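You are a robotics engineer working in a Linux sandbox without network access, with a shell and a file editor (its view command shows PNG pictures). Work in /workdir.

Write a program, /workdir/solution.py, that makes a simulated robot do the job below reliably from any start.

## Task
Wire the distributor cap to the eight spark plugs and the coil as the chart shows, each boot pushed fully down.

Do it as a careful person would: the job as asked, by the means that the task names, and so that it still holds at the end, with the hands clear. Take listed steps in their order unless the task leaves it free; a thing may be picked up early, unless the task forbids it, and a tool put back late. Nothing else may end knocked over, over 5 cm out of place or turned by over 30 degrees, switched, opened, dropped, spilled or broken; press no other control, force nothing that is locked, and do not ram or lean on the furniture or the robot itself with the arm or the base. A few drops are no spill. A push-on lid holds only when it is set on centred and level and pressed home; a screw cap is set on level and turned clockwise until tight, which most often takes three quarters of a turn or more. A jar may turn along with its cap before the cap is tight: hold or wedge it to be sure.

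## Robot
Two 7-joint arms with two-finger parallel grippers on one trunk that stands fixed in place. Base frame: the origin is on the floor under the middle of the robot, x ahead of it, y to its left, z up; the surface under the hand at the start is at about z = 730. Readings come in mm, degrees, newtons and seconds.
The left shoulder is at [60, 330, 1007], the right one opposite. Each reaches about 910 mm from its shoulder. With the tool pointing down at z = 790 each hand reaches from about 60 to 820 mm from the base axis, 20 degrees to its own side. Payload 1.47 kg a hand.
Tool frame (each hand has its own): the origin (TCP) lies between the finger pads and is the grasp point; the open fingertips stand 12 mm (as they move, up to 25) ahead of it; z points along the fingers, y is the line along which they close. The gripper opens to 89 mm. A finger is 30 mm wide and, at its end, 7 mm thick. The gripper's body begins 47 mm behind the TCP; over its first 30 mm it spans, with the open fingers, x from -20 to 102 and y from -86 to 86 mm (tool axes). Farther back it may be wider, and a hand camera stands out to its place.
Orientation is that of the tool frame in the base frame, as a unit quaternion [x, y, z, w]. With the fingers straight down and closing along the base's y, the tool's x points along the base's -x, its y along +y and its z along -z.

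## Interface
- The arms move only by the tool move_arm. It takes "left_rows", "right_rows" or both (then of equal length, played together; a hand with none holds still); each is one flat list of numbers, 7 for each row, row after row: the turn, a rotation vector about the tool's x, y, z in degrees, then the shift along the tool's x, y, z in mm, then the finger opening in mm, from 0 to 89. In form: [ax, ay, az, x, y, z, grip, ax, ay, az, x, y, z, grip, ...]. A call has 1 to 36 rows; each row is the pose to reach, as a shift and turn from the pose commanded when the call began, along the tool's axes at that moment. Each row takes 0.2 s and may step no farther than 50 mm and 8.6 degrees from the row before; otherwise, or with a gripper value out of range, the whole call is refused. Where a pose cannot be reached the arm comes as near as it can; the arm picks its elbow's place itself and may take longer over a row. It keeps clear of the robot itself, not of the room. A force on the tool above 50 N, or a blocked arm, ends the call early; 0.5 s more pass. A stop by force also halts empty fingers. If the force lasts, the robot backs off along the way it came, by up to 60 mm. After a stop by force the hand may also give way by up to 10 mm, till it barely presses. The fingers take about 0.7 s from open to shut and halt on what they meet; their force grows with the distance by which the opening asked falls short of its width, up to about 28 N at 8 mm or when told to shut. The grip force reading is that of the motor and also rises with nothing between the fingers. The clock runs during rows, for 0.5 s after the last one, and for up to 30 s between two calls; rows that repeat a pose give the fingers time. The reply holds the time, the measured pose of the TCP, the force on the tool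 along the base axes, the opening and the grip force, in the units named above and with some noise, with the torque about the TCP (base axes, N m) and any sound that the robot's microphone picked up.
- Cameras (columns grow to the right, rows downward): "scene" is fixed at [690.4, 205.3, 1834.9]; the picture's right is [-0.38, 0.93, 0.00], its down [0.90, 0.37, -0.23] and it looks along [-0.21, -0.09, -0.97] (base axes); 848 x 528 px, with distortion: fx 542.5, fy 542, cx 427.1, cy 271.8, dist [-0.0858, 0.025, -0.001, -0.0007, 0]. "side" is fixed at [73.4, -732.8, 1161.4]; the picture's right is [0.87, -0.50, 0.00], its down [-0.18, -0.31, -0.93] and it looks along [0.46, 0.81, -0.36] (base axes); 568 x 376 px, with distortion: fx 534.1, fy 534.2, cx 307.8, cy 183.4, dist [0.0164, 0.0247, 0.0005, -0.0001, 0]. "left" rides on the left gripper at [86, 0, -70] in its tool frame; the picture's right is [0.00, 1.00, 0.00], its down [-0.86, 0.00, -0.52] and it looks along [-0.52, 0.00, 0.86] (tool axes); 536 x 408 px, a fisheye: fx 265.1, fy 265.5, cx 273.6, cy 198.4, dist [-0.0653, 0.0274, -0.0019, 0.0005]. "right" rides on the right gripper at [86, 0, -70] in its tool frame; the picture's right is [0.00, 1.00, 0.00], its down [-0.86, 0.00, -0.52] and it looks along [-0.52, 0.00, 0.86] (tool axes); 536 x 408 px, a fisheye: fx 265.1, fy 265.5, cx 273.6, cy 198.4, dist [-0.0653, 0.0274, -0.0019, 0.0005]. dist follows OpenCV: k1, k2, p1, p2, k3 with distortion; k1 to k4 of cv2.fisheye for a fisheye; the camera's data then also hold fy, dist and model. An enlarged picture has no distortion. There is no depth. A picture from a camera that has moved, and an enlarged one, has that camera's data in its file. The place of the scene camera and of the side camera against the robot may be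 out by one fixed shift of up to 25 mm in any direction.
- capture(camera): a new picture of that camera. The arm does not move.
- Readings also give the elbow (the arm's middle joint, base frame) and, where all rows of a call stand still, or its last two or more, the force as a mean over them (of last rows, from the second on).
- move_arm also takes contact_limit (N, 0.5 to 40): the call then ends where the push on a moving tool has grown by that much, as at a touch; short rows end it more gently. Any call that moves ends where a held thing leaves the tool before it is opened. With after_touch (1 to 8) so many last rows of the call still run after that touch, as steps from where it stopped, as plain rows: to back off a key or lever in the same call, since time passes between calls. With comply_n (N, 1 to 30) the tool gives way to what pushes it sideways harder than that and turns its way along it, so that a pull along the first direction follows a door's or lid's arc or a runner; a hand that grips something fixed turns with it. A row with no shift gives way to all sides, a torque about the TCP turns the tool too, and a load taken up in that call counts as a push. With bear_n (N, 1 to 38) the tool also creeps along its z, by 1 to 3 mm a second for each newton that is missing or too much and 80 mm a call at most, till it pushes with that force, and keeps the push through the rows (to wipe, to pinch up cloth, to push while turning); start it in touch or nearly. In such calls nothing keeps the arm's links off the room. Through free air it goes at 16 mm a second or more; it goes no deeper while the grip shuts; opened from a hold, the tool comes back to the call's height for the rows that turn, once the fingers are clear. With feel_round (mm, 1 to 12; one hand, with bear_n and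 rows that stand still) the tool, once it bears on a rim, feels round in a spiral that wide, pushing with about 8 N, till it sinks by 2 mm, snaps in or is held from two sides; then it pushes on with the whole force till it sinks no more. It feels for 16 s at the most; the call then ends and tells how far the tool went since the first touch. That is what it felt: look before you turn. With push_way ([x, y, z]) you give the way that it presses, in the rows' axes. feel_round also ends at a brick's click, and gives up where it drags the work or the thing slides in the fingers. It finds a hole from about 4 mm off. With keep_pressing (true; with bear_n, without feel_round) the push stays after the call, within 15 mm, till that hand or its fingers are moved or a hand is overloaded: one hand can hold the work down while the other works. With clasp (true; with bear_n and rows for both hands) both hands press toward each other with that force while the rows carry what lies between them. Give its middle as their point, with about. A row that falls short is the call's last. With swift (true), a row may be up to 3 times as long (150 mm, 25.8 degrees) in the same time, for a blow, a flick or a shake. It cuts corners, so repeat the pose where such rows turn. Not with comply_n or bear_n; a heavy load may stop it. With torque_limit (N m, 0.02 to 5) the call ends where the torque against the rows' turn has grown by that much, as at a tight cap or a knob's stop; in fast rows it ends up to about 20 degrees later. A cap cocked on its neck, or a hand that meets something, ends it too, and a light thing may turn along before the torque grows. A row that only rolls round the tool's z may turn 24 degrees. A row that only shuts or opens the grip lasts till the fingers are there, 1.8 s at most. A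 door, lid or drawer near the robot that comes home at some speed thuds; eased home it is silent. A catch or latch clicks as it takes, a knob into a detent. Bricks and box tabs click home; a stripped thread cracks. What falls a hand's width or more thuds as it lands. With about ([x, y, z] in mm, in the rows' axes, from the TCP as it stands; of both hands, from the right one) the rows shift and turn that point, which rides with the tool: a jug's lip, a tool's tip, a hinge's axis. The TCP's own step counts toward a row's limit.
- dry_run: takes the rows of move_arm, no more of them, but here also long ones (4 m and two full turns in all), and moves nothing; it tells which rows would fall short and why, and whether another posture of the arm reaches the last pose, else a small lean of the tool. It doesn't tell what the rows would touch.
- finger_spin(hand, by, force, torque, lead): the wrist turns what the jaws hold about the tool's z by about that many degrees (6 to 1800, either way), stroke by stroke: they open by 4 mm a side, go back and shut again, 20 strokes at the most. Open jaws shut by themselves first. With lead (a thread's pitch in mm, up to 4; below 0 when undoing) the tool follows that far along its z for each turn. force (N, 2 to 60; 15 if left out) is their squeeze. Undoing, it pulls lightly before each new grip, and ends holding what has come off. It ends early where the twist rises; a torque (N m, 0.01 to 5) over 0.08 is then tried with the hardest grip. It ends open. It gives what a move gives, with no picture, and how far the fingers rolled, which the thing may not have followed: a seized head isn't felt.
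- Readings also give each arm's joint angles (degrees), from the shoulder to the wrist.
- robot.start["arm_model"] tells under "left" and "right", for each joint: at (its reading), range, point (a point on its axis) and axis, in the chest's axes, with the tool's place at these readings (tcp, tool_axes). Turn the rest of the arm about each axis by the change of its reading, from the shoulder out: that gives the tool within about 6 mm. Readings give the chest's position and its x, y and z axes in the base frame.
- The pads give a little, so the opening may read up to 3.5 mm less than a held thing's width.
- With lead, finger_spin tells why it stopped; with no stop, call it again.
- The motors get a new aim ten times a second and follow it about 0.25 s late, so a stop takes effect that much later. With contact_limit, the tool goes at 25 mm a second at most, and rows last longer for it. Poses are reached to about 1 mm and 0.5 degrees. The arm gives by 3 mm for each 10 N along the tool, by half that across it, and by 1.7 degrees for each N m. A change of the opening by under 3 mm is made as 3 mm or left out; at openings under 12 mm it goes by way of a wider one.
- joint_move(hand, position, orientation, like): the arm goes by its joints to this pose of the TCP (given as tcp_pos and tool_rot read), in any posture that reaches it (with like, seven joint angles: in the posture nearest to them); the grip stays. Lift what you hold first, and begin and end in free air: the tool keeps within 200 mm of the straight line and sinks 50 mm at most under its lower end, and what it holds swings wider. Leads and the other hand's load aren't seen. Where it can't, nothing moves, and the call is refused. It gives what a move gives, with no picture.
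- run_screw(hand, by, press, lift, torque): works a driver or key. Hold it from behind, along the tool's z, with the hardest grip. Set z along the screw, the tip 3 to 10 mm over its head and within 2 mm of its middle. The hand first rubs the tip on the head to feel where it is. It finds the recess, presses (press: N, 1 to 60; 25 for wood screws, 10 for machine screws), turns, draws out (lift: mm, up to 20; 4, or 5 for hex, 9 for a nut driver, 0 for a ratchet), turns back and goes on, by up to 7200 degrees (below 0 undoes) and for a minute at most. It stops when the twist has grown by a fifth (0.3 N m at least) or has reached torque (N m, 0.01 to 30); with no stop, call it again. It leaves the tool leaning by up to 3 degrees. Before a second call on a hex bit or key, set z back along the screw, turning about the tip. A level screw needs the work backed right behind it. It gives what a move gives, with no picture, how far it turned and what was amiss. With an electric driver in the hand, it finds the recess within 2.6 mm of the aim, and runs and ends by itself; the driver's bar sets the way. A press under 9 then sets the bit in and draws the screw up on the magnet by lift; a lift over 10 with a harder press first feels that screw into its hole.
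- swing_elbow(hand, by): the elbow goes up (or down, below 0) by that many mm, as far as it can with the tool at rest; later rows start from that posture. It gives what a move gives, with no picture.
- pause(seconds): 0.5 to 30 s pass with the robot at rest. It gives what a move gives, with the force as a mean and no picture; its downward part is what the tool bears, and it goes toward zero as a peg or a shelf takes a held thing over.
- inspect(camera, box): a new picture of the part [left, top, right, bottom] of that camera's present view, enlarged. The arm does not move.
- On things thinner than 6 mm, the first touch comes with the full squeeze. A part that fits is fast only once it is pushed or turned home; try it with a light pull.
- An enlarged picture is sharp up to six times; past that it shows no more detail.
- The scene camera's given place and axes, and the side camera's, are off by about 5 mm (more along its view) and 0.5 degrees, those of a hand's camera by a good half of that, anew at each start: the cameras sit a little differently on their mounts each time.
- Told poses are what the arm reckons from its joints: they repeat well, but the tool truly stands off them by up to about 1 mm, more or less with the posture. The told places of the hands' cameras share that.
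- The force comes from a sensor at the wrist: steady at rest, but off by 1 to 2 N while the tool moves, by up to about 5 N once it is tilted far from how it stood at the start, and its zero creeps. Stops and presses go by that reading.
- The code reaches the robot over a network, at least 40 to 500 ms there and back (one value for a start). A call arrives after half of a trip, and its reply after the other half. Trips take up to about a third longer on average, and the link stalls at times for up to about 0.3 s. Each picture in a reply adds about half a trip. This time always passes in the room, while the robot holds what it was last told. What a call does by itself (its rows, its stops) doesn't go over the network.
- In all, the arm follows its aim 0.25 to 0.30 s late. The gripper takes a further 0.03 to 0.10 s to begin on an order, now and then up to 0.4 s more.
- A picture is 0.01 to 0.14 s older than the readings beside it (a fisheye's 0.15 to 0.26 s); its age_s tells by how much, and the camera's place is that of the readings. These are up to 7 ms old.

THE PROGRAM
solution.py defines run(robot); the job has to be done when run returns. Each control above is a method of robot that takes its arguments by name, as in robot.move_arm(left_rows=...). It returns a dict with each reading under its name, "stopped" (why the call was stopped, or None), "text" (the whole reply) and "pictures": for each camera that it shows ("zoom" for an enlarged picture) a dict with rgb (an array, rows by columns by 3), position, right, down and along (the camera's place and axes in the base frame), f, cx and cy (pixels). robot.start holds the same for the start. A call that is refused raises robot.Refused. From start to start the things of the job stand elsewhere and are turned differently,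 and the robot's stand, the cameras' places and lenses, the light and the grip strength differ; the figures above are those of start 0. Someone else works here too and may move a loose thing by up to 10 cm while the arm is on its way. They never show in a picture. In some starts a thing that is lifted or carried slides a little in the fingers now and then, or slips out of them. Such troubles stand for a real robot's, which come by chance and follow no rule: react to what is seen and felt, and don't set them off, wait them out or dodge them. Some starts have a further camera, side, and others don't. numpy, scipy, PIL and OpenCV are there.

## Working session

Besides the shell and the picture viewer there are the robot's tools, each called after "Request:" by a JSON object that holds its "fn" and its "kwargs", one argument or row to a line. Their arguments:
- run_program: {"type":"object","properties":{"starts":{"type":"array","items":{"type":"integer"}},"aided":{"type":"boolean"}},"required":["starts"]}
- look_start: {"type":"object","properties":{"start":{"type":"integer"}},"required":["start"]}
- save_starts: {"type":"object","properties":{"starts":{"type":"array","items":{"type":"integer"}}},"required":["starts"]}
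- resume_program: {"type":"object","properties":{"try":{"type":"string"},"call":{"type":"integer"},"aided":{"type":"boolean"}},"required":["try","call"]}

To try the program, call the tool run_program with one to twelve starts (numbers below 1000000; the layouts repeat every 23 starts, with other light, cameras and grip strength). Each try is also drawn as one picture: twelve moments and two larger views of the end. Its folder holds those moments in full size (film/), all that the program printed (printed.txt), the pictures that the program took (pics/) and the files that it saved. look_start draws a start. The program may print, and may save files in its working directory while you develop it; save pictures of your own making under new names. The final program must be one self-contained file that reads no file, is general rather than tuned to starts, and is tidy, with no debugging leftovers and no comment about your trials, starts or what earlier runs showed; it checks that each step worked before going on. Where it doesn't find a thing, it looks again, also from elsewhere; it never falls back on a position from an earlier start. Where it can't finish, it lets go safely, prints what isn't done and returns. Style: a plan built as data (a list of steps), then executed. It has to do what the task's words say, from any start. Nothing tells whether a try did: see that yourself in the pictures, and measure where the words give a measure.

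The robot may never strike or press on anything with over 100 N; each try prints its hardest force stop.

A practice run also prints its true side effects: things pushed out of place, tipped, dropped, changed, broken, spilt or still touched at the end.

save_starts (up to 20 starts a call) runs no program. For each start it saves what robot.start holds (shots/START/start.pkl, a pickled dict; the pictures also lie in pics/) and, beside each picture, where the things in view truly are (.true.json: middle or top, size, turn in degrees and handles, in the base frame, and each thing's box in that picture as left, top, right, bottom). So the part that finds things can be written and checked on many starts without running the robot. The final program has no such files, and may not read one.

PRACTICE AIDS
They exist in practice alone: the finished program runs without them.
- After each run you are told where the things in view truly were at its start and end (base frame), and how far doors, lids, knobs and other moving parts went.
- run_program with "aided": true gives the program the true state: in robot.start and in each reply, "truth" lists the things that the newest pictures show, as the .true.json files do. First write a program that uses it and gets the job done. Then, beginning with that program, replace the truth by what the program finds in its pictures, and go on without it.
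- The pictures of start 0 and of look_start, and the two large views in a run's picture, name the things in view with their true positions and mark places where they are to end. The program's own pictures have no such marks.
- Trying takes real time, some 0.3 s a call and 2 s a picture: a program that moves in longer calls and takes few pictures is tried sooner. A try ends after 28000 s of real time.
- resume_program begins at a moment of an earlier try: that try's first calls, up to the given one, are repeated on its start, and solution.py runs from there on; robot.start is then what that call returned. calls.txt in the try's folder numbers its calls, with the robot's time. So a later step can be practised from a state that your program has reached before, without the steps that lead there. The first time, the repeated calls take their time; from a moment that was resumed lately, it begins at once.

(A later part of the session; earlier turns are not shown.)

```bash
cd /workdir && cat src/p4_bench.py src/p5_arms.py
```

```text
# ---------------------------------------------------------------- the test bench
# Its frame has the origin on the table under the cap's middle, x toward the coil, y to the odd plugs.

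FIRING_ORDER = (1, 8, 4, 3, 6, 5, 7, 2)
TOWER_RING = 49.0
BRASS_HEIGHT = 96.5
CAP_TOP = 78.0
CAP_RADIUS = 62.0


@dataclass(frozen=True)
class Post:
    """A terminal. top is the height of its tip, seat that of a boot's mouth when it is fully down."""
    name: str
    x: float
    y: float
    top: float
    seat: float
    kind: Kind

    def at(self, height):
        return vec(self.x, self.y, height)


def bench_posts(first_tower):
    """All terminals by name; the towers go clockwise in firing order from the bearing of number 1."""
    posts = [Post("centre", 0, 0, 98, 81, BLACK), Post("coil", 110, 0, 97.2, 80.2, BLACK)]
    for step, number in enumerate(FIRING_ORDER):
        x, y, _ = TOWER_RING * heading(first_tower - 45 * step)
        posts.append(Post(f"tower {number}", x, y, 98, 81, BLACK))
        posts.append(Post(f"plug {number}", 45 * ((number - 1) // 2) - 50, 115 if number % 2 else -115, 95, 62, GREY))
    return {post.name: post for post in posts}


BRASS = np.array([TOWER_RING * heading(22.5 + 45 * i) for i in range(8)] + [vec(0, 0, 0), vec(110, 0, -0.8)]) + BRASS_HEIGHT * UP


def balls(points, radius):
    """Rows of x, y, z and radius."""
    points = np.reshape(points, (-1, 3))
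    return np.column_stack([points, np.full(len(points), radius)])


def rod(start, end, radius, spacing):
    return balls(np.linspace(start, end, int(length(np.subtract(end, start)) / spacing) + 2), radius)


def shell(low, high, spacing):
    """Points on the faces of a box."""
    points = grid(*(np.linspace(a, b, int((b - a) / spacing) + 2) for a, b in zip(low, high))).reshape(-1, 3)
    return points[np.any(np.isclose(points, low) | np.isclose(points, high), axis=1)]


def drum(x, radius, top):
    rings = [(r, top) for r in np.arange(radius, 0, -12)] + [(radius, z) for z in np.arange(top, 10, -14)]
    return [vec(x, 0, z) + r * heading(a) for r, z in rings for a in np.arange(0, 360, 600 / r)]


def bench_shape(posts):
    """The bench as a cloud of balls, with the room that the chart behind it may take up."""
    parts = [shell((-72, y, 6), (107, y + 49, 45), 11) for y in (98, -147)]
    parts += [grid(np.arange(-94, 156, 12), np.linspace(-149, 149, 26), [6.0]), drum(0, CAP_RADIUS - 1, CAP_TOP - 1), drum(110, 29, 76)]
    shape = [balls(part, 1.0) for part in parts] + [balls(vec(-56, 46, 38), 21.0)]
    for post in posts.values():
        shape += [rod(post.at(post.seat), post.at(post.top - 13), 7.0, 5), balls(post.at(post.top - 4), 4.0)]
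        if post.kind is GREY:
            shape.append(balls(post.at(50), 11.0))
    shape += [rod((255 + 0.3 * z, -290, z), (255 + 0.3 * z, 290, z), 15.0, 30) for z in range(15, 280, 30)]
    return np.vstack(shape)


def boot_shape(boot):
    r = boot.kind.radius
    return rod(boot.point(r / 2), boot.point(boot.kind.length - r), r, 5)


def find_cap(view, table):
    """The middle of the round orange cap in a picture from above, or None."""
    places = grid(np.arange(200, 800, 2.0), np.arange(-400, 400, 2.0), [table + CAP_TOP])[:, :, 0]
    orange = (view.at(view.layers["red"], places) > 0.3).astype(np.uint8)
    depth = 2 * cv2.distanceTransform(cv2.morphologyEx(orange, cv2.MORPH_CLOSE, np.ones((11, 11))), cv2.DIST_L2, 5)
    best = np.unravel_index(depth.argmax(), depth.shape)
    return places[best] - CAP_TOP * UP if 0.75 < depth[best] / CAP_RADIUS < 1.3 else None


def brass_misses(view, spots, bench, camera=None):
    """For each brass terminal, the nearest spot seen and how far off it is in mm."""
    gaps = length(view.pixels(bench.out(BRASS), camera)[:, None] - spots) / view.scale(bench.out(BRASS[8]))
    return spots[gaps.argmin(1)], gaps.min(1)


def rough_bench(view, cap):
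    """The bench's frame from one picture of the brass terminals, or None."""
    spots = brass_spots(view, view.scale(cap + BRASS_HEIGHT * UP))
    if len(spots) < 8:
        return None
    rays = view.rays(spots)
    tips = view.pose.p + rays * ((cap[2] + BRASS_HEIGHT - view.pose.p[2]) / rays[:, 2:])
    guesses = [Pose(tip - BRASS_HEIGHT * UP, turn(UP, yaw)) for tip in tips for yaw in range(-180, 180, 2)]
    costs = [np.minimum(brass_misses(view, spots, guess)[1], 8).sum() for guess in guesses]
    best = guesses[np.argmin(costs)]
    misses = brass_misses(view, spots, best)[1]
    return best if misses[-1] < 6 and np.sum(misses < 5) >= 8 else None


def adjust_bench(views, rough):
    """The bench's frame and the error of the camera's mount, from pictures of the terminals from all round."""
    spots = [brass_spots(view, view.scale(rough.out(BRASS[8]))) for view in views]
    seen = [(view, found) for view, found in zip(views, spots) if len(found)]

    def unpack(x):
        return Pose(rough.p + x[:3], rough.R @ turn(UP, x[3])), Pose(x[4:7], turn(x[7:], 1))

    def misses(x, pairs):
        bench, error = unpack(x)
        gaps = [(view.pixels(bench.out(BRASS[ok]), view.pose.then(error)) - found) / view.scale(bench.out(BRASS[8]))
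                for view, ok, found in pairs]
        return np.concatenate([np.vstack(gaps).ravel() / 0.3, x[4:7] / 3, x[7:] / 0.3])

    x = np.zeros(10)
    for gate in (16, 8, 3, 1.5):
        bench, error = unpack(x)
        matches = [brass_misses(view, found, bench, view.pose.then(error)) for view, found in seen]
        pairs = [(view, gaps < gate, near[gaps < gate]) for (view, _), (near, gaps) in zip(seen, matches)]
        if sum(ok.sum() >= 6 for _, ok, _ in pairs) < 4:
            raise Trouble("the brass terminals do not show clearly enough")
        x = least_squares(misses, x, loss="soft_l1", args=(pairs,)).x
    return unpack(x)


def first_tower(view, bench):
    """The bearing of the tower that the white label on the cap marks as number 1."""
    bearings = 22.5 + 45 * np.arange(8)
    patch = grid(np.arange(-5, 6.0), np.arange(-5, 6.0), [CAP_TOP]).reshape(-1, 3)
    r, g, b = view.logs()
    white = above(b - r, -0.1, 0.05)
    shares = [view.at(white, bench.out(patch + 27 * heading(bearing))).mean() for bearing in bearings]
    if max(shares) < 0.5:
        raise Trouble("the label of tower 1 does not show")
    return bearings[np.argmax(shares)]

# ---------------------------------------------------------------- arms

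ELBOW_SEEDS = [(20, 0, 0, 100, 0, 80), (5, -20, 0, 130, 0, 40), (40, -10, -10, 110, 0, 60), (-10, 20, 20, 100, -30, 70),
               (50, -10, -50, 110, -40, 70), (0, 20, -10, 90, 50, 70), (40, 20, -60, 100, 0, 80), (-30, 20, 40, 100, 20, 60)]


class Chain:
    """The seven joints of one arm; angles in degrees."""

    def __init__(self, start, hand):
        model = start["arm_model"][hand]
        chest = Pose(vec(*start["chest position"]), np.array(start["chest axes"], float).T)
        self.zero = vec(*model["at"])
        self.low, self.high = np.array(model["range"], float).T
        self.points = chest.out(model["point"])
        self.axes = unit(np.array(model["axis"]) @ chest.R.T)
        self.tool = Pose(chest.out(model["tcp"]), Rotation.from_matrix(chest.R @ np.array(model["tool_axes"]).T).as_matrix())

    def place(self, joints):
        """The tool's pose, and a point and the axis of each joint."""
        turns = Rotation.from_rotvec(self.axes * (joints - self.zero)[:, None], degrees=True).as_matrix()
        R, shift = np.eye(3), np.zeros(3)
        points, axes = np.empty((7, 3)), np.empty((7, 3))
        for i in range(7):
            points[i], axes[i] = R @ self.points[i] + shift, R @ self.axes[i]
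            R = R @ turns[i]
            shift = points[i] - R @ self.points[i]
        return Pose(shift, R).then(self.tool), points, axes

    def solve(self, goal, joints, tries=12):
        """The joints that reach the pose with the least change, or None."""
        for _ in range(tries):
            tool, points, axes = self.place(joints)
            error = np.append((goal.p - tool.p) / 300, np.radians(turn_vector(goal.R @ tool.R.T)))
            if length(error) < 2e-3:
                return joints
            slopes = np.vstack([np.cross(axes, tool.p - points).T / 300, axes.T])
            step = slopes.T @ np.linalg.solve(slopes @ slopes.T + 1e-3 * np.eye(6), error * min(1, 0.3 / length(error)))
            joints = np.clip(joints + np.degrees(step), self.low, self.high)
        return None

    def follow(self, joints, poses):
        """The postures on the way through these poses, or None where the arm cannot follow."""
        postures = []
        for pose in poses:
            before, joints = joints, self.solve(pose, joints)
            if joints is None or abs(joints - before).max() > 30:
                return None
            postures.append(joints)
        return postures

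    def margin(self, postures):
        """Degrees left to the nearest joint limit, a stretched elbow or a folded wrist."""
        q = np.reshape(postures, (-1, 7))
        return min((q - self.low).min(), (self.high - q).min(), q[:, 3].min() - 20, 145 - q[:, 5].max())


def fingertip(opening):
    return np.sqrt(55 ** 2 - (opening / 2 - 9) ** 2) - 30


def gripper_boxes(opening):
    """The gripper as boxes in the tool's frame, each a low and a high corner; the fingers come first."""
    half, tip = opening / 2, fingertip(opening)
    fingers = [((-15, half, tip - 40), (15, half + 7, tip)), ((-8, half, tip - 50), (8, half + 14, tip - 9)),
               ((-14, half, -55), (14, half + 25, tip - 42)), ((-9, half, -80), (9, 52 + 0.4 * opening, tip - 56))]
    mirrored = [((low[0], -high[1], low[2]), (high[0], -low[1], high[2])) for low, high in fingers]
    body = [((-26, -50, -75), (26, 50, -47)), ((-36, -50, -150), (36, 50, -75)), ((-57, -19, -145), (-30, 19, -84)),
            ((76, -20, -107), (109, 20, -68)), ((36, -15, -150), (80, 15, -92))]
    return np.array(fingers + mirrored + body, float)


def box_gaps(boxes, points):
    """The distance of each point from the nearest box, below zero inside."""
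    beyond = np.maximum(boxes[:, None, 0] - points, points - boxes[:, None, 1])
    return (length(np.maximum(beyond, 0)) + np.minimum(beyond.max(-1), 0)).min(0)


def link_balls(tool, points, axes):
    """The forearm and the wrist."""
    bend = points[4] + axes[4] * min(250.0, (points[3] - points[4]) @ axes[4])
    return np.vstack([rod(points[3], bend, 62, 50), rod(bend, points[4], 58, 50),
                      rod(points[4], tool.out((0, 0, -240)), 55, 40), rod(tool.out((0, 0, -240)), tool.out((0, 0, -180)), 45, 30)])


def gap_to(things, tool, boxes, links=None):
    """The least distance from a gripper, and from its arm's links, to a cloud of balls."""
    near = things[length(things[:, :3] - tool.out((0, 0, -60))) < 200 + things[:, 3]]
    gap = (box_gaps(boxes, tool.into(near[:, :3])) - near[:, 3]).min() if len(near) else 60.0
    if links is not None:
        gap = min(gap, (cdist(links[:, :3], things[:, :3]) - links[:, 3:] - things[:, 3]).min())
    return min(gap, 60.0)


def steps(start, goal, count=None):
    count = count or step_count(start, goal)
    return [start.toward(goal, (i + 1) / count) for i in range(count)]


def step_count(start, goal, mm=40.0, degrees=7.5):
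    shift, angle = start.gap(goal)
    return int(max(1, np.ceil(shift / mm), np.ceil(angle / degrees)))


def path_through(poses):
    return [poses[0]] + [pose for start, goal in zip(poses, poses[1:]) for pose in steps(start, goal)]


class Arm:
    """One arm: its readings, what it was last told, its camera and what it holds."""

    def __init__(self, start, hand):
        self.hand = hand
        self.side = 1 if hand == "left" else -1
        self.chain = Chain(start, hand)
        self.read(start)
        self.aim = self.pose
        self.opening = min(self.width, 89.0)
        self.lens = View(start["pictures"][hand])
        self.mount = self.pose.inverse().then(self.lens.pose)
        self.mount_error = Pose(np.zeros(3), np.eye(3))
        self.gains = np.ones(3, np.float32)
        self.bench = None
        self.held = None

    def read(self, reply):
        own = {key[len(self.hand) + 1:]: value for key, value in reply.items() if key.startswith(self.hand)}
        self.pose = Pose(vec(*own["tcp_pos"]), Rotation.from_quat(own["tool_rot"]).as_matrix())
        self.joints = vec(*own["joint angles"])
        self.force = vec(*own.get("mean force", own["wrist_force"]))
        self.width = own["gripper_width"]
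        self.squeeze = own["grasp_force"]

    def facing(self, yaw, tilt):
        """An attitude against the bench, with the yaw mirrored for the right arm."""
        return (self.bench.R if self.bench else np.eye(3)) @ attitude(self.side * yaw, tilt)

    def viewpoint(self, target, R, distance, off_axis):
        """The tool pose whose camera has the target at that distance, that many degrees toward the fingers from z."""
        return Pose(target - R @ (self.mount.p + distance * turn((0, 1, 0), -off_axis) @ UP), R)

    def shape(self, joints=None, opening=None):
        """The whole arm as a cloud of balls."""
        tool, points, axes = self.chain.place(self.joints if joints is None else joints)
        skin = np.vstack([shell(*box, 30) for box in gripper_boxes(opening or self.width)])
        return np.vstack([balls(tool.out(skin), 4.0), link_balls(tool, points, axes), rod(points[1], points[3], 65, 50)])


class Rig:
    """The robot's two arms, moved clear of the bench and of each other."""

    def __init__(self, robot):
        self.robot = robot
        self.left, self.right = self.arms = [Arm(robot.start, hand) for hand in ("left", "right")]
        self.table = 730.0
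        self.stands = np.vstack([rod(arm.chain.points[1] - 280 * UP, arm.chain.points[1], 65, 50) for arm in self.arms])
        self.things = balls(grid(np.arange(300, 900, 60), np.arange(-420, 480, 60), [self.table + 60]), 50.0)
        self.heard = ""

    def other(self, arm):
        return self.right if arm is self.left else self.left

    def read(self, reply, pressing=False):
        self.heard = " ".join(line for line in reply["text"].splitlines() if line.startswith("heard"))
        for arm in self.arms:
            arm.read(reply)
            if reply["stopped"] or not pressing:
                arm.aim = arm.pose
        return reply["stopped"]

    def wait(self, seconds, pressing=False):
        self.read(self.robot.pause(seconds=seconds), pressing)

    def gap(self, arm, postures, opening=None, other=None):
        """The least distance from the arm in these postures to the table, the bench and the other arm."""
        boxes = gripper_boxes(opening or arm.width)
        corners = np.array([corner for box in boxes for corner in product(*box.T)])
        robot = np.vstack([self.other(arm).shape() if other is None else other, self.stands]) + (0, 0, 0, 8)
        things = np.vstack([self.things, robot])
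        least = 60.0
        for joints in postures:
            tool, points, axes = arm.chain.place(joints)
            links = link_balls(tool, points, axes)
            least = min(least, gap_to(things, tool, boxes, links), tool.out(corners)[:, 2].min() - self.table,
                        (links[:, 2] - links[:, 3]).min() - self.table)
        return least

    def ease(self, arm, joints, poses, opening=None):
        """How freely the arm goes from a posture through these poses; below zero, it cannot."""
        postures = arm.chain.follow(joints, path_through(poses))
        if postures is None:
            return -100.0
        margin = arm.chain.margin(postures) - 3
        if margin < 0:
            return margin
        gap = self.gap(arm, postures, opening)
        return gap - 1 if gap < -1 else min(margin, 22) + min(gap + 1, 8)

    def postures(self, arm, poses, opening=None):
        """Postures at the first pose from which the arm can go through the rest, each with its ease, best first."""
        found = []
        for seed in ELBOW_SEEDS:
            guesses = [vec(*seed, wrist) for wrist in (-130, -45, 45, 130)]
            guess = min(guesses, key=lambda joints: arm.chain.place(joints)[0].gap(poses[0])[1])
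            joints = arm.chain.solve(poses[0], guess, 40)
            if joints is not None:
                found.append((self.ease(arm, joints, poses, opening), joints))
        return sorted((item for item in found if item[0] >= 0), key=lambda item: -item[0])

    def play(self, paths, pressing=False, **options):
        """Plays equally long lists of poses, one for each arm given; returns why it was stopped, or None."""
        for first in range(0, len(next(iter(paths.values()))), 36):
            rows = {}
            for arm, path in paths.items():
                part = path[first:first + 36]
                rows[f"{arm.hand}_rows"] = [float(value) for pose in part for value in (
                    *turn_vector(arm.aim.R.T @ pose.R), *arm.aim.into(pose.p), arm.opening)]
                arm.aim = part[-1]
            stopped = self.read(self.robot.move_arm(**rows, **options), pressing)
            if stopped:
                return stopped
        return None

    def move(self, goals, speed=1.0):
        """Moves each arm given straight to its goal, starting and ending gently."""
        count = max(step_count(arm.aim, goal, 30 * speed, 5.5 * min(speed, 1)) for arm, goal in goals.items())
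        even = np.arange(1, count + 1) / count
        shares = even - 0.5 * np.sin(2 * np.pi * even) / (2 * np.pi)
        stopped = self.play({arm: [arm.aim.toward(goal, share) for share in shares] for arm, goal in goals.items()})
        for arm, goal in goals.items():
            if stopped or max(arm.pose.gap(goal)) > 8:
                raise Trouble(f"the {arm.hand} arm did not arrive: {stopped or 'out of reach'}")

    def swing_to(self, arm, goal, joints):
        """Goes by the joints to a posture at the goal if the way there is free; tells whether it did."""
        way = np.linspace(arm.joints, joints, int(abs(joints - arm.joints).max() / 6) + 2)
        if min(arm.pose.p[2], goal.p[2]) < self.table + 170 or self.gap(arm, way) < 15:
            return False
        try:
            stopped = self.read(self.robot.joint_move(
                hand=arm.hand, position=goal.p.tolist(), orientation=Rotation.from_matrix(goal.R).as_quat().tolist(),
                like=joints.tolist()))
        except self.robot.Refused:
            return False
        if stopped:
            raise Trouble(f"the {arm.hand} arm did not arrive: {stopped}")
        return True

    def try_travel(self, arm, poses, opening):
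        """Takes the arm to the first pose, in a posture from which it can go through the rest; tells whether it did."""
        way = arm.chain.follow(arm.joints, steps(arm.pose, poses[0]))
        straight = -1
        if way and arm.chain.margin(way) > min(3, arm.chain.margin(arm.joints) - 1):
            if self.gap(arm, way) > min(6, self.gap(arm, [arm.joints]) - 1):
                straight = self.ease(arm, way[-1], poses, opening)
        if straight < 20:
            for ease, joints in self.postures(arm, poses, opening):
                if (straight < 0 or ease > straight + 6) and self.swing_to(arm, poses[0], joints):
                    return True
        if straight >= 0:
            self.move({arm: poses[0]})
        return straight >= 0

    def travel(self, arm, *choices, opening=None):
        """Takes the arm to the start of the first list of poses that it can follow, and returns that list."""
        for attempt in range(3):
            for poses in choices:
                if self.try_travel(arm, poses, opening):
                    return poses
            choices = [poses for poses in choices if self.postures(arm, poses, opening)]
            if not choices or attempt == 2:
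                raise Trouble(f"the {arm.hand} arm finds no free way")
            self.rise(arm)

    def view(self, arm, target, R, distance, radius, aspect=1.0, off_axis=22.0):
        """Takes the camera to a view of the target in that attitude, or as near to it as can be, and looks."""
        toward_shoulder = unit(np.cross(target - arm.chain.points[1], UP))
        self.travel(arm, *[[arm.viewpoint(target, turn(toward_shoulder, lean) @ R, distance + farther, off_axis)]
                           for lean, farther in ((0, 0), (0, 35), (12, 0), (0, 70), (12, 50), (25, 0), (25, 60), (38, 0))])
        return self.look(arm, target, radius, aspect)

    def rise(self, arm):
        """Takes the hand higher and toward its own side."""
        for shift in ((0, 80, 120), (0, 0, 120), (0, 120, 30), (-60, 60, 40), (0, 0, 50)):
            goal = arm.pose.moved(vec(shift[0], arm.side * shift[1], shift[2]))
            way = arm.chain.follow(arm.joints, steps(arm.pose, goal))
            if way and self.gap(arm, way) >= min(self.gap(arm, [arm.joints]), 10) - 1:
                return self.move({arm: goal})
        raise Trouble(f"the {arm.hand} arm finds no free way")

    def grip(self, arm, opening, pressing=False):
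        arm.opening = opening
        self.play({arm: [arm.aim]}, pressing)

    def look(self, arm, target, radius, aspect=1.0):
        """An enlarged picture from a hand's camera of what lies within that radius of the target, or None."""
        camera = arm.pose.then(arm.mount)
        middle = arm.lens.pixels(target, camera)
        half = vec(aspect, 1) * max(40, arm.lens.focal[0] * np.arctan2(radius, length(target - camera.p)))
        low, high = np.maximum(middle - half, 0), np.minimum(middle + half, arm.lens.size)
        if np.any(high - low < 50) or angle_between(target - camera.p, camera.R[:, 2]) > 58:
            return None
        view = View(self.robot.inspect(camera=arm.hand, box=[int(v) for v in (*low, *high)])["pictures"]["zoom"])
        view.rgb *= arm.gains
        view.pose = view.pose.then(arm.mount_error)
        for hand in self.arms:
            boxes = gripper_boxes(hand.width)
            for low, high in boxes[:-2] if hand is arm else boxes:
                view.hide(hand.pose.out(shell(low - 0.8, high + 0.8, 30)))
        return view
```

```bash
cd /workdir && cat src/p6_job.py dev/wrap.py build.sh
```

```text
# ---------------------------------------------------------------- the job

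CALIBRATION_VIEWS = [(180, -5, 200), (90, -70, 250), (90, -31, 200), (30, -5, 200), (20, 30, 300)]
CAP_SEARCH = [(470, 30), (470, 200), (470, -140), (620, 30), (340, 30)]
HANGING = {"red": (420, 35, 135, 170), "yellow": (360, 40, 120, 60)}
LEAD_SEARCH = {"red": [(-60, 280)], "yellow": [(-30, 420)]}


def grasp_pose(boot, toward, lean, from_mouth, depth, camera=1):
    """The tool pose that takes a boot from the side.

    The fingers come along toward, leaning back to the cable's side by lean. The middle of their tips ends
    from_mouth along the boot and depth past its axis. camera is 1 for the cable's side and -1 for the other.
    """
    toward = square_to(toward, boot.axis)
    cos, sin, _ = heading(lean)
    z, x = toward * cos + boot.axis * sin, camera * (toward * sin - boot.axis * cos)
    return Pose(boot.point(from_mouth) + depth * toward - fingertip(18) * z, np.column_stack([x, np.cross(z, x), z]))


def placing_pose(held, mouth, toward, axis=-UP):
    """The tool pose that has the held boot's mouth at a place, with the fingers coming along toward."""
    def frame(along, across):
        across = square_to(across, along)
        return np.column_stack([along, across, np.cross(along, across)])

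    R = frame(axis, toward) @ frame(held.axis, UP).T
    return Pose(mouth - R @ held.mouth, R)


def cube(middle, half, spacing=4.0):
    return middle + grid(*[np.arange(-h, h + 0.1, spacing) for h in np.broadcast_to(half, 3)]).reshape(-1, 3)


class Job:
    def __init__(self, robot):
        self.rig = Rig(robot)
        self.cap = None
        self.posts = {}
        self.fitted = set()

    # ------------------------------------------------------------ getting to know the bench

    def park(self, *arms):
        for arm in arms or sorted(self.rig.arms, key=lambda arm: -arm.pose.p[2]):
            self.rig.travel(arm, [Pose(vec(400, 430 * arm.side, 1080), attitude(180, 0))])

    def find_bench(self):
        rig = self.rig
        for x, y in CAP_SEARCH:
            arm = rig.left if y > 0 else rig.right
            target = vec(x, y, rig.table)
            self.cap = find_cap(rig.view(arm, target, attitude(180, -22), 440, 210, 1.3), rig.table)
            if self.cap is not None:
                if arm is rig.right:
                    self.park(arm)
                return
            self.park(arm)
        raise Trouble("the distributor cap was not found")

    def calibrate(self, hand):
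        """Measures where this arm finds the bench, and how its camera sits."""
        rig, arm = self.rig, getattr(self.rig, hand)
        arm.mount_error = Pose(np.zeros(3), np.eye(3))
        target = self.cap + BRASS_HEIGHT * UP
        gains = table_gains(rig.view(arm, target, attitude(180, -22), 340, 260, 1.3))
        if gains is not None:
            arm.gains = arm.gains * gains
        views = [rig.look(arm, target, 140)]
        rough = rough_bench(views[0], self.cap)
        if rough is None:
            raise Trouble("the cap's terminals do not show")
        self.set_bench(rough)
        arm.bench = rough
        target = rough.out((20, 0, BRASS_HEIGHT))
        for yaw, tilt, distance in CALIBRATION_VIEWS:
            views.append(rig.view(arm, target, arm.facing(yaw, tilt), distance, 110, off_axis=31))
        arm.bench, arm.mount_error = adjust_bench(views, rough)
        views[0].pose = views[0].pose.then(arm.mount_error)
        self.posts = bench_posts(first_tower(views[0], arm.bench))
        self.set_bench(arm.bench)
        self.park(arm)

    def set_bench(self, bench):
        posts = self.posts or bench_posts(22.5)
        boots = [boot_shape(Boot(posts[name].kind, posts[name].at(posts[name].seat), -UP)) for name in self.fitted]
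        shape = np.vstack([bench_shape(posts), *boots])
        self.rig.things = np.column_stack([bench.out(shape[:, :3]), shape[:, 3]])
        self.rig.table = bench.p[2]

    # ------------------------------------------------------------ taking a lead off the table

    def survey(self, arm, kind, cable, spot):
        """The loose boots of one kind round a spot on the arm's side, and the pictures that show them."""
        middle = vec(spot[0], arm.side * spot[1], 10)
        target = arm.bench.out(middle)
        views = []
        for roll in (24, -6):
            R = turn(arm.bench.R[:, 0], -arm.side * roll) @ arm.facing(180, -10)
            views.append(self.rig.view(arm, target, R, 370, 165, 1.35, 19))
        places = arm.bench.out(cube(middle + 28 * UP, (160, 200, 30)))
        boots = [fit_boot(views, boot) for boot in find_boots(views, kind, cable, places, most=12)]
        return [boot for boot in boots if boot.score > 0.25], views

    def clutter(self, views, boot):
        """Balls where other cables and boots lie round this boot."""
        places = cube(boot.middle - 4 * UP, (45, 45, 0), 3)
        filled = np.min([view.at(np.max(list(view.layers.values()), 0), places) for view in views], 0) > 0.6
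        own = cdist(places, boot.point(np.arange(0, boot.kind.length + 20, 4))).min(1) < boot.kind.radius + 2
        return balls(places[filled & ~own], 1.0)

    def grasps(self, arm, boot, clutter):
        """Ways to take a lying boot that keep clear of the bench, as cost, pose and opening, best first."""
        rig, kind = self.rig, boot.kind
        found = []
        middle, leans = (28, (15, 5, 25)) if kind is GREY else (16, (35, 28))
        for roll, lean, shift, spare in product((0, 10, -10, 20, -20, 35, -35, 50, -50), leans, (0, -7), (16, 8)):
            opening = 2 * kind.radius + spare
            boxes = gripper_boxes(opening)
            toward = turn(boot.axis, roll) @ square_to(-UP, boot.axis)
            if toward[2] > -0.3 or middle + shift < 15:
                continue
            for depth in np.arange(6, 3 - 15 * heading(lean)[1], -1):
                pose = grasp_pose(boot, toward, lean, middle + shift, depth)
                lowest = pose.out([corner for box in boxes[[0, 4]] for corner in product(*box.T)])[:, 2].min()
                if lowest > rig.table + 1.5 and gap_to(rig.things, pose, boxes) > 0.5:
                    crowding = max(0, 2 - gap_to(clutter, pose, boxes))
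                    cost = abs(roll) / 5 + abs(lean - leans[0]) / 5 - shift / 3 + (16 - spare) / 4 + (6 - depth) / 2 + 2 * crowding
                    found.append((cost, pose, opening))
                    break
        return sorted(found, key=lambda item: item[0])

    def look_closely(self, arm, boot, cable, grasp):
        """The boot as two near pictures show it, or None if it is no longer there, and those pictures."""
        views = []
        for roll in (22, -22):
            views.append(self.rig.view(arm, boot.middle, turn(boot.axis, roll) @ grasp.R, 215, 50, off_axis=24))
        axes = directions(600)
        near = find_boots(views, boot.kind, cable, cube(boot.point(boot.kind.length), 20, 2.5), axes[axes @ boot.axis > 0.7])
        near = [found for found in near if length(found.middle - boot.middle) < 20]
        return (fit_boot(views, near[0]) if near else None), views

    def pick(self, arm, kind, cable):
        rig = self.rig
        rig.grip(arm, 89)
        for spot in LEAD_SEARCH[cable]:
            boots, views = self.survey(arm, kind, cable, spot)
            choices = [(grasps[0], boot) for boot in boots if (grasps := self.grasps(arm, boot, self.clutter(views, boot)))]
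            choices.sort(key=lambda item: item[0][0] - 0.01 * abs(arm.bench.into(item[1].middle)[1]) - 5 * item[1].score
                         + 0.02 * arm.bench.into(item[1].middle)[0])
            for (_, grasp, _), boot in choices:
                boot, views = self.look_closely(arm, boot, cable, grasp)
                if boot is not None and self.take(arm, boot, cable, views):
                    return
        raise Trouble(f"no {cable} lead could be picked up")

    def take(self, arm, boot, cable, views):
        rig = self.rig
        for _, grasp, opening in self.grasps(arm, boot, self.clutter(views, boot))[:6]:
            poses = [grasp.backed(100), grasp]
            if rig.ease(arm, arm.joints, [arm.pose] + poses, opening) >= 0:
                break
        else:
            return False
        arm.opening = opening
        rig.move({arm: poses[0]})
        rig.move({arm: grasp.backed(40)})
        view = rig.look(arm, boot.middle, 45)
        rig.move({arm: grasp}, 0.4)
        view = rig.look(arm, boot.middle, 45)
        rig.grip(arm, 0)
        view = rig.look(arm, boot.middle, 45)
        arm.held = boot.into(arm.pose)
        rig.move({arm: grasp.backed(100)})
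        rig.move({arm: arm.pose.moved(70 * UP)})
        return True

    # ------------------------------------------------------------ fitting a lead

    def way_to(self, arm, post, bearings):
        """The direction, of those given, from which the hand best keeps clear when its boot is on the post."""
        boxes = gripper_boxes(2 * post.kind.radius + 8)
        seat = arm.bench.out(post.at(post.seat))

        def merit(bearing):
            pose = placing_pose(arm.held, seat, arm.bench.R @ heading(bearing))
            others = self.rig.things[length(self.rig.things[:, :2] - seat[:2]) > 12]
            return min(gap_to(others, pose, boxes), 5) - abs(bearing - bearings[0]) / 15

        return arm.bench.R @ heading(max(bearings, key=merit))

    def over(self, arm, post, toward, height, back=0.0):
        """The pose with the held boot's mouth that high over the post's tip and that far short of it."""
        return placing_pose(arm.held, arm.bench.out(post.at(post.top + height)) - back * toward, toward)

    def hang(self, holder, cable, post, toward):
        """Lifts the lead clear on its own side, then holds it so that its free end hangs in front of the robot."""
        rig, bench = self.rig, holder.bench
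        height, tipped = HANGING[cable][:2]

        def holding(x, y, across):
            return placing_pose(holder.held, vec(x, y, rig.table + height), across, -UP * heading(tipped)[0] - across * heading(tipped)[1])

        aside = holder.side * np.clip(holder.side * bench.into(holder.pose.p)[1], 270, 400)
        rig.travel(holder, *[[holding(x, bench.out((0, aside, 0))[1], heading(0))] for x in (420, 360, 300)])
        onward = [self.over(holder, post, toward, 90, 40), self.over(holder, post, toward, post.seat - post.top)]
        rig.travel(holder, *[[holding(430, 0.5 * bench.p[1] + 170 * holder.side, heading(-bearing * holder.side)), *onward]
                             for bearing in (90, 75, 105)], opening=2 * post.kind.radius)

    def catch(self, holder, catcher, cable):
        rig = self.rig
        held = holder.held.out(holder.pose)
        reach, drop = HANGING[cable][2:]
        expected = held.point(held.kind.length) + reach * square_to(-held.axis, UP) - drop * UP
        views = [rig.view(catcher, expected, attitude(yaw * catcher.side, 35), 260, 90, off_axis=19) for yaw in (-35, 8)]
        views.append(rig.look(holder, expected, 80))
        axes = directions(400)
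        found = find_boots(views, BLACK, cable, cube(expected, 70), axes[axes[:, 2] < -0.6])
        if not found:
            raise Trouble("the hanging boot does not show")
        boot = fit_boot(views, found[0])
        grasp = grasp_pose(boot, heading(0), 55, 12, -2, -1)
        views = [rig.view(catcher, boot.middle, turn(UP, yaw * catcher.side) @ grasp.R, 200, 40, off_axis=25) for yaw in (15, -25)]
        boot = fit_boot(views, boot)
        grasp = grasp_pose(boot, heading(0), 55, 12, -2, -1)
        catcher.opening = 50
        rig.travel(catcher, [grasp.backed(70), grasp], opening=50)
        rig.move({catcher: grasp}, 0.6)
        view = rig.look(catcher, boot.middle, 40)
        rig.grip(catcher, 0)
        catcher.held = boot.into(catcher.pose)
        view = rig.look(catcher, boot.middle, 40)

    def press_on(self, arm, post, toward):
        rig = self.rig
        rig.move({arm: self.over(arm, post, toward, 4)})
        rig.wait(0.5)
        zero = arm.force
        seat = self.over(arm, post, toward, post.seat - post.top)
        for height in np.arange(post.top - post.seat, -18, -3):
            rig.play({arm: [seat.moved(height * UP)]}, pressing=True)
            mouth = arm.bench.into(arm.held.out(arm.pose).mouth)
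            log("   press", post.name, "aim %.1f" % (post.seat + height), mouth - post.at(0), arm.force - zero, arm.width, rig.heard)
            if (arm.force - zero)[2] > 32:
                break
        rig.play({arm: [arm.pose]}, pressing=True)
        self.fitted.add(post.name)

    def let_go(self, arm):
        rig = self.rig
        rig.grip(arm, 2 * arm.held.kind.radius + 9)
        arm.held = None
        rig.move({arm: arm.pose.backed(70)}, 0.6)

    def wire(self, cable, outer, inner):
        rig = self.rig
        outer, inner = self.posts[outer], self.posts[inner]
        holder = rig.left if outer.y > 0 else rig.right
        catcher = rig.other(holder)
        self.pick(holder, outer.kind, cable)
        holder_way = self.way_to(holder, outer, [step - 90 * holder.side for step in (0, 15, -15, 30, -30, 45, -45)])
        self.hang(holder, cable, outer, holder_way)
        self.catch(holder, catcher, cable)
        catcher_way = self.way_to(catcher, inner, [0, 10, -10, 20, -20, 30, -30])
        for height, back in ((110, 40), (12, 25)):
            rig.move({holder: self.over(holder, outer, holder_way, height + 25, 35),
                      catcher: self.over(catcher, inner, catcher_way, height, back)})
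        rig.move({catcher: self.over(catcher, inner, catcher_way, 12)})
        self.measure_held(catcher)
        self.press_on(catcher, inner, catcher_way)
        self.measure_held(catcher)
        self.let_go(catcher)
        rig.move({holder: self.over(holder, outer, holder_way, 12)})
        self.measure_held(holder)
        self.press_on(holder, outer, holder_way)
        self.measure_held(holder)
        self.let_go(holder)
        self.set_bench(holder.bench)
        for arm, post in product(rig.arms, (outer, inner)):
            rig.look(arm, arm.bench.out(post.at(post.top)), 45)
        rig.travel(holder, *[[holder.pose.moved(up * UP - out * holder_way)] for up, out in ((170, 40), (120, 0), (60, 0))])
        rig.travel(catcher, *[[catcher.pose.backed(back).moved(up * UP)] for back, up in ((60, 80), (30, 50), (0, 40))])
        self.park(catcher)
        snap("s_" + inner.name.replace(" ", ""))

    def measure_held(self, arm):
        for eye in self.rig.arms:
            self.rig.look(eye, arm.held.out(arm.pose).point(8), 38)


PLAN = [
    (Job.park,),
    (Job.find_bench,),
    (Job.calibrate, "left"),
    (Job.calibrate, "right"),
    (Job.wire, "red", "plug 6", "tower 6"),
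    (Job.wire, "red", "plug 3", "tower 3"),
    (Job.wire, "red", "plug 5", "tower 5"),
    (Job.wire, "red", "plug 4", "tower 4"),
    (Job.wire, "yellow", "coil", "centre"),
    (Job.wire, "red", "plug 8", "tower 8"),
    (Job.wire, "red", "plug 7", "tower 7"),
    (Job.wire, "red", "plug 1", "tower 1"),
    (Job.wire, "red", "plug 2", "tower 2"),
    (Job.park,),
]


def run(robot):
    job = Job(robot)
    for action, *arguments in PLAN:
        action(job, *arguments)

# ================= DEV WRAPPER (not part of the final program)
import pickle, time, traceback, sys, os
np.set_printoptions(precision=2, suppress=True, linewidth=200)
class D: rig=None; job=None; n=0; t0=time.time(); now=0; f=None; calls=0
def log(*a):
    if D.f is None: D.f=open('log.txt','w')
    print('%6.1f r%5d c%4d'%(D.now,time.time()-D.t0,D.calls),*a,file=D.f,flush=True)
def _bgr(v): return np.clip(v.rgb[:,:,::-1],0,255).astype(np.uint8).copy()
def _draw(v,boots,cols):
    im=_bgr(v)
    for b,col in zip(boots,cols):
        try: u=v.pixels(outline(v,b)[0])
        except Exception: continue
        for a in np.clip(u,-99,9999): cv2.circle(im,(int(a[0]+.5),int(a[1]+.5)),1,col,-1)
    cs=cv2.findContours(v.hidden.astype(np.uint8),cv2.RETR_EXTERNAL,cv2.CHAIN_APPROX_NONE)[0]; cv2.drawContours(im,cs,-1,(255,120,0),1)
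    return im
def _pack(v): return dict(rgb=v.raw,gains=v.gains,p=v.pose.p,R=v.pose.R,focal=v.focal,centre=v.centre,hidden=np.packbits(v.hidden>0),info=v.info)
def _bt(b): return None if b is None else (b.kind.colour,b.mouth,b.axis,b.score)
def _fmt(b):
    E=D.rig.left.bench; c=b.into(E) if E else b
    return '%s mid %s ax %s s %.2f'%(b.kind.colour,c.middle.round(1),c.axis,b.score)
def _save(name,views,boots,cols):
    ims=[_draw(v,boots,cols) for v in views]; h=max(i.shape[0] for i in ims)
    cv2.imwrite('%s.jpg'%name,np.hstack([cv2.copyMakeBorder(i,0,h-i.shape[0],0,0,0) for i in ims]))
_look=Rig.look
def look(self,arm,target,radius,aspect=1.0):
    v=_look(self,arm,target,radius,aspect); D.n+=1
    if v is None: log('look',D.n,'none'); return v
    v.gains=arm.gains; v.raw=np.clip(v.rgb/arm.gains+.5,0,255).astype(np.uint8); v.n=D.n; who=sys._getframe(1).f_code.co_name
    v.info=dict(n=D.n,hand=arm.hand,who=who,t=D.now,target=target,arms={a.hand:dict(p=a.pose.p,R=a.pose.R,w=a.width,held=_bt(a.held),bench=a.bench and (a.bench.p,a.bench.R)) for a in self.arms})
    pickle.dump(_pack(v),open('v%03d.pkl'%D.n,'wb'))
    held=[a.held.out(a.pose) for a in self.arms if a.held]
    _save('v%03d_%s'%(D.n,who),[v],held,[(0,255,255)]*2); log('look',D.n,who,arm.hand); return v
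Rig.look=look
_find=find_boots
def find_boots(views,kind,cable,places,*a,**k):
    r=_find(views,kind,cable,places,*a,**k)
    for b in r: log('  found',_fmt(b))
    _save('f%03d_find'%views[-1].n,views,r,[(0,255,255)]*99); return r
_fit=fit_boot
def fit_boot(views,guess,*a,**k):
    r=_fit(views,guess,*a,**k); log('  fit',[v.n for v in views],_fmt(r),'moved',(r.mouth-guess.mouth).round(1),'%.1f'%angle_between(r.axis,guess.axis))
    pickle.dump(([v.n for v in views],_bt(guess),_bt(r)),open('fit%03d.pkl'%views[-1].n,'wb'))
    _save('f%03d_fit'%views[-1].n,views,[guess,r],[(255,0,255),(0,255,255)]); return r
class Proxy:
    def __init__(s,r): s._r=r; s.start=r.start; s.Refused=r.Refused
    def __getattr__(s,name):
        f=getattr(s._r,name)
        def call(**k):
            try: r=f(**k)
            except s.Refused as e: log('REFUSED',name,e); raise
            D.calls+=1; D.now=r.get('time',D.now)
            if name in('move_arm','joint_move'):
                hands=[h for h in('left','right') if h+'_rows' in k or k.get('hand')==h]
                log(' ',name,*['%s p%s q%s F%s w%.1f'%(h[0],np.round(r[h+'_tcp_pos']).astype(int),np.round(r[h+'_joint angles']).astype(int),np.round(r[h+'_wrist_force']).astype(int),r[h+'_gripper_width']) for h in hands],'n%d'%(len(k.get(hands[0]+'_rows',[]))//7),r['stopped'] or '',*[l for l in r['text'].splitlines() if l.startswith('heard')])
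            return r
        return call
def _trace(cls,name):
    f=getattr(cls,name)
    def g(self,*a,**k):
        log('>',name,*[x.hand if isinstance(x,Arm) else x.name if isinstance(x,Post) else x for x in a if isinstance(x,(Arm,Post,str))])
        try: return f(self,*a,**k)
        except Trouble as e: log('TROUBLE in',name,e); raise
    g.__name__=name; setattr(cls,name,g); return g
_init=Job.__init__
def init(self,robot): _init(self,robot); D.job=self; D.rig=self.rig
Job.__init__=init
_skip={'__init__','clutter','grasps','over','set_bench','way_to'}
_new={f:_trace(Job,n) for n,f in list(vars(Job).items()) if callable(f) and n not in _skip and not n.startswith('_')}
PLAN=[(_new.get(s[0],s[0]),*s[1:]) for s in PLAN]
def snap(name):
    r=D.rig.robot; c=r.capture(camera='scene')['pictures']['scene']; v=View(c); u=v.pixels(D.rig.left.bench.out((20,0,100))); 
    box=[int(max(0,u[0]-130)),int(max(0,u[1]-100)),int(min(v.size[0],u[0]+130)),int(min(v.size[1],u[1]+100))]
    cv2.imwrite(name+'.jpg',r.inspect(camera='scene',box=box)['pictures']['zoom']['rgb'][:,:,::-1])
_run=run
def run(robot):
    try: _run(Proxy(robot))
    except Exception: log(traceback.format_exc()); print(traceback.format_exc()[-600:])
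    if D.rig.left.bench: snap('z_end')
    log('END')
#!/bin/bash
# usage: build.sh [final | extra dev files...]
cd /workdir
if [ "$1" = final ]; then cat src/p*.py > solution.py; else cat src/p*.py dev/wrap.py "$@" > solution.py; fi
python3 -c "import ast;ast.parse(open('solution.py').read())" && wc -l solution.py
```

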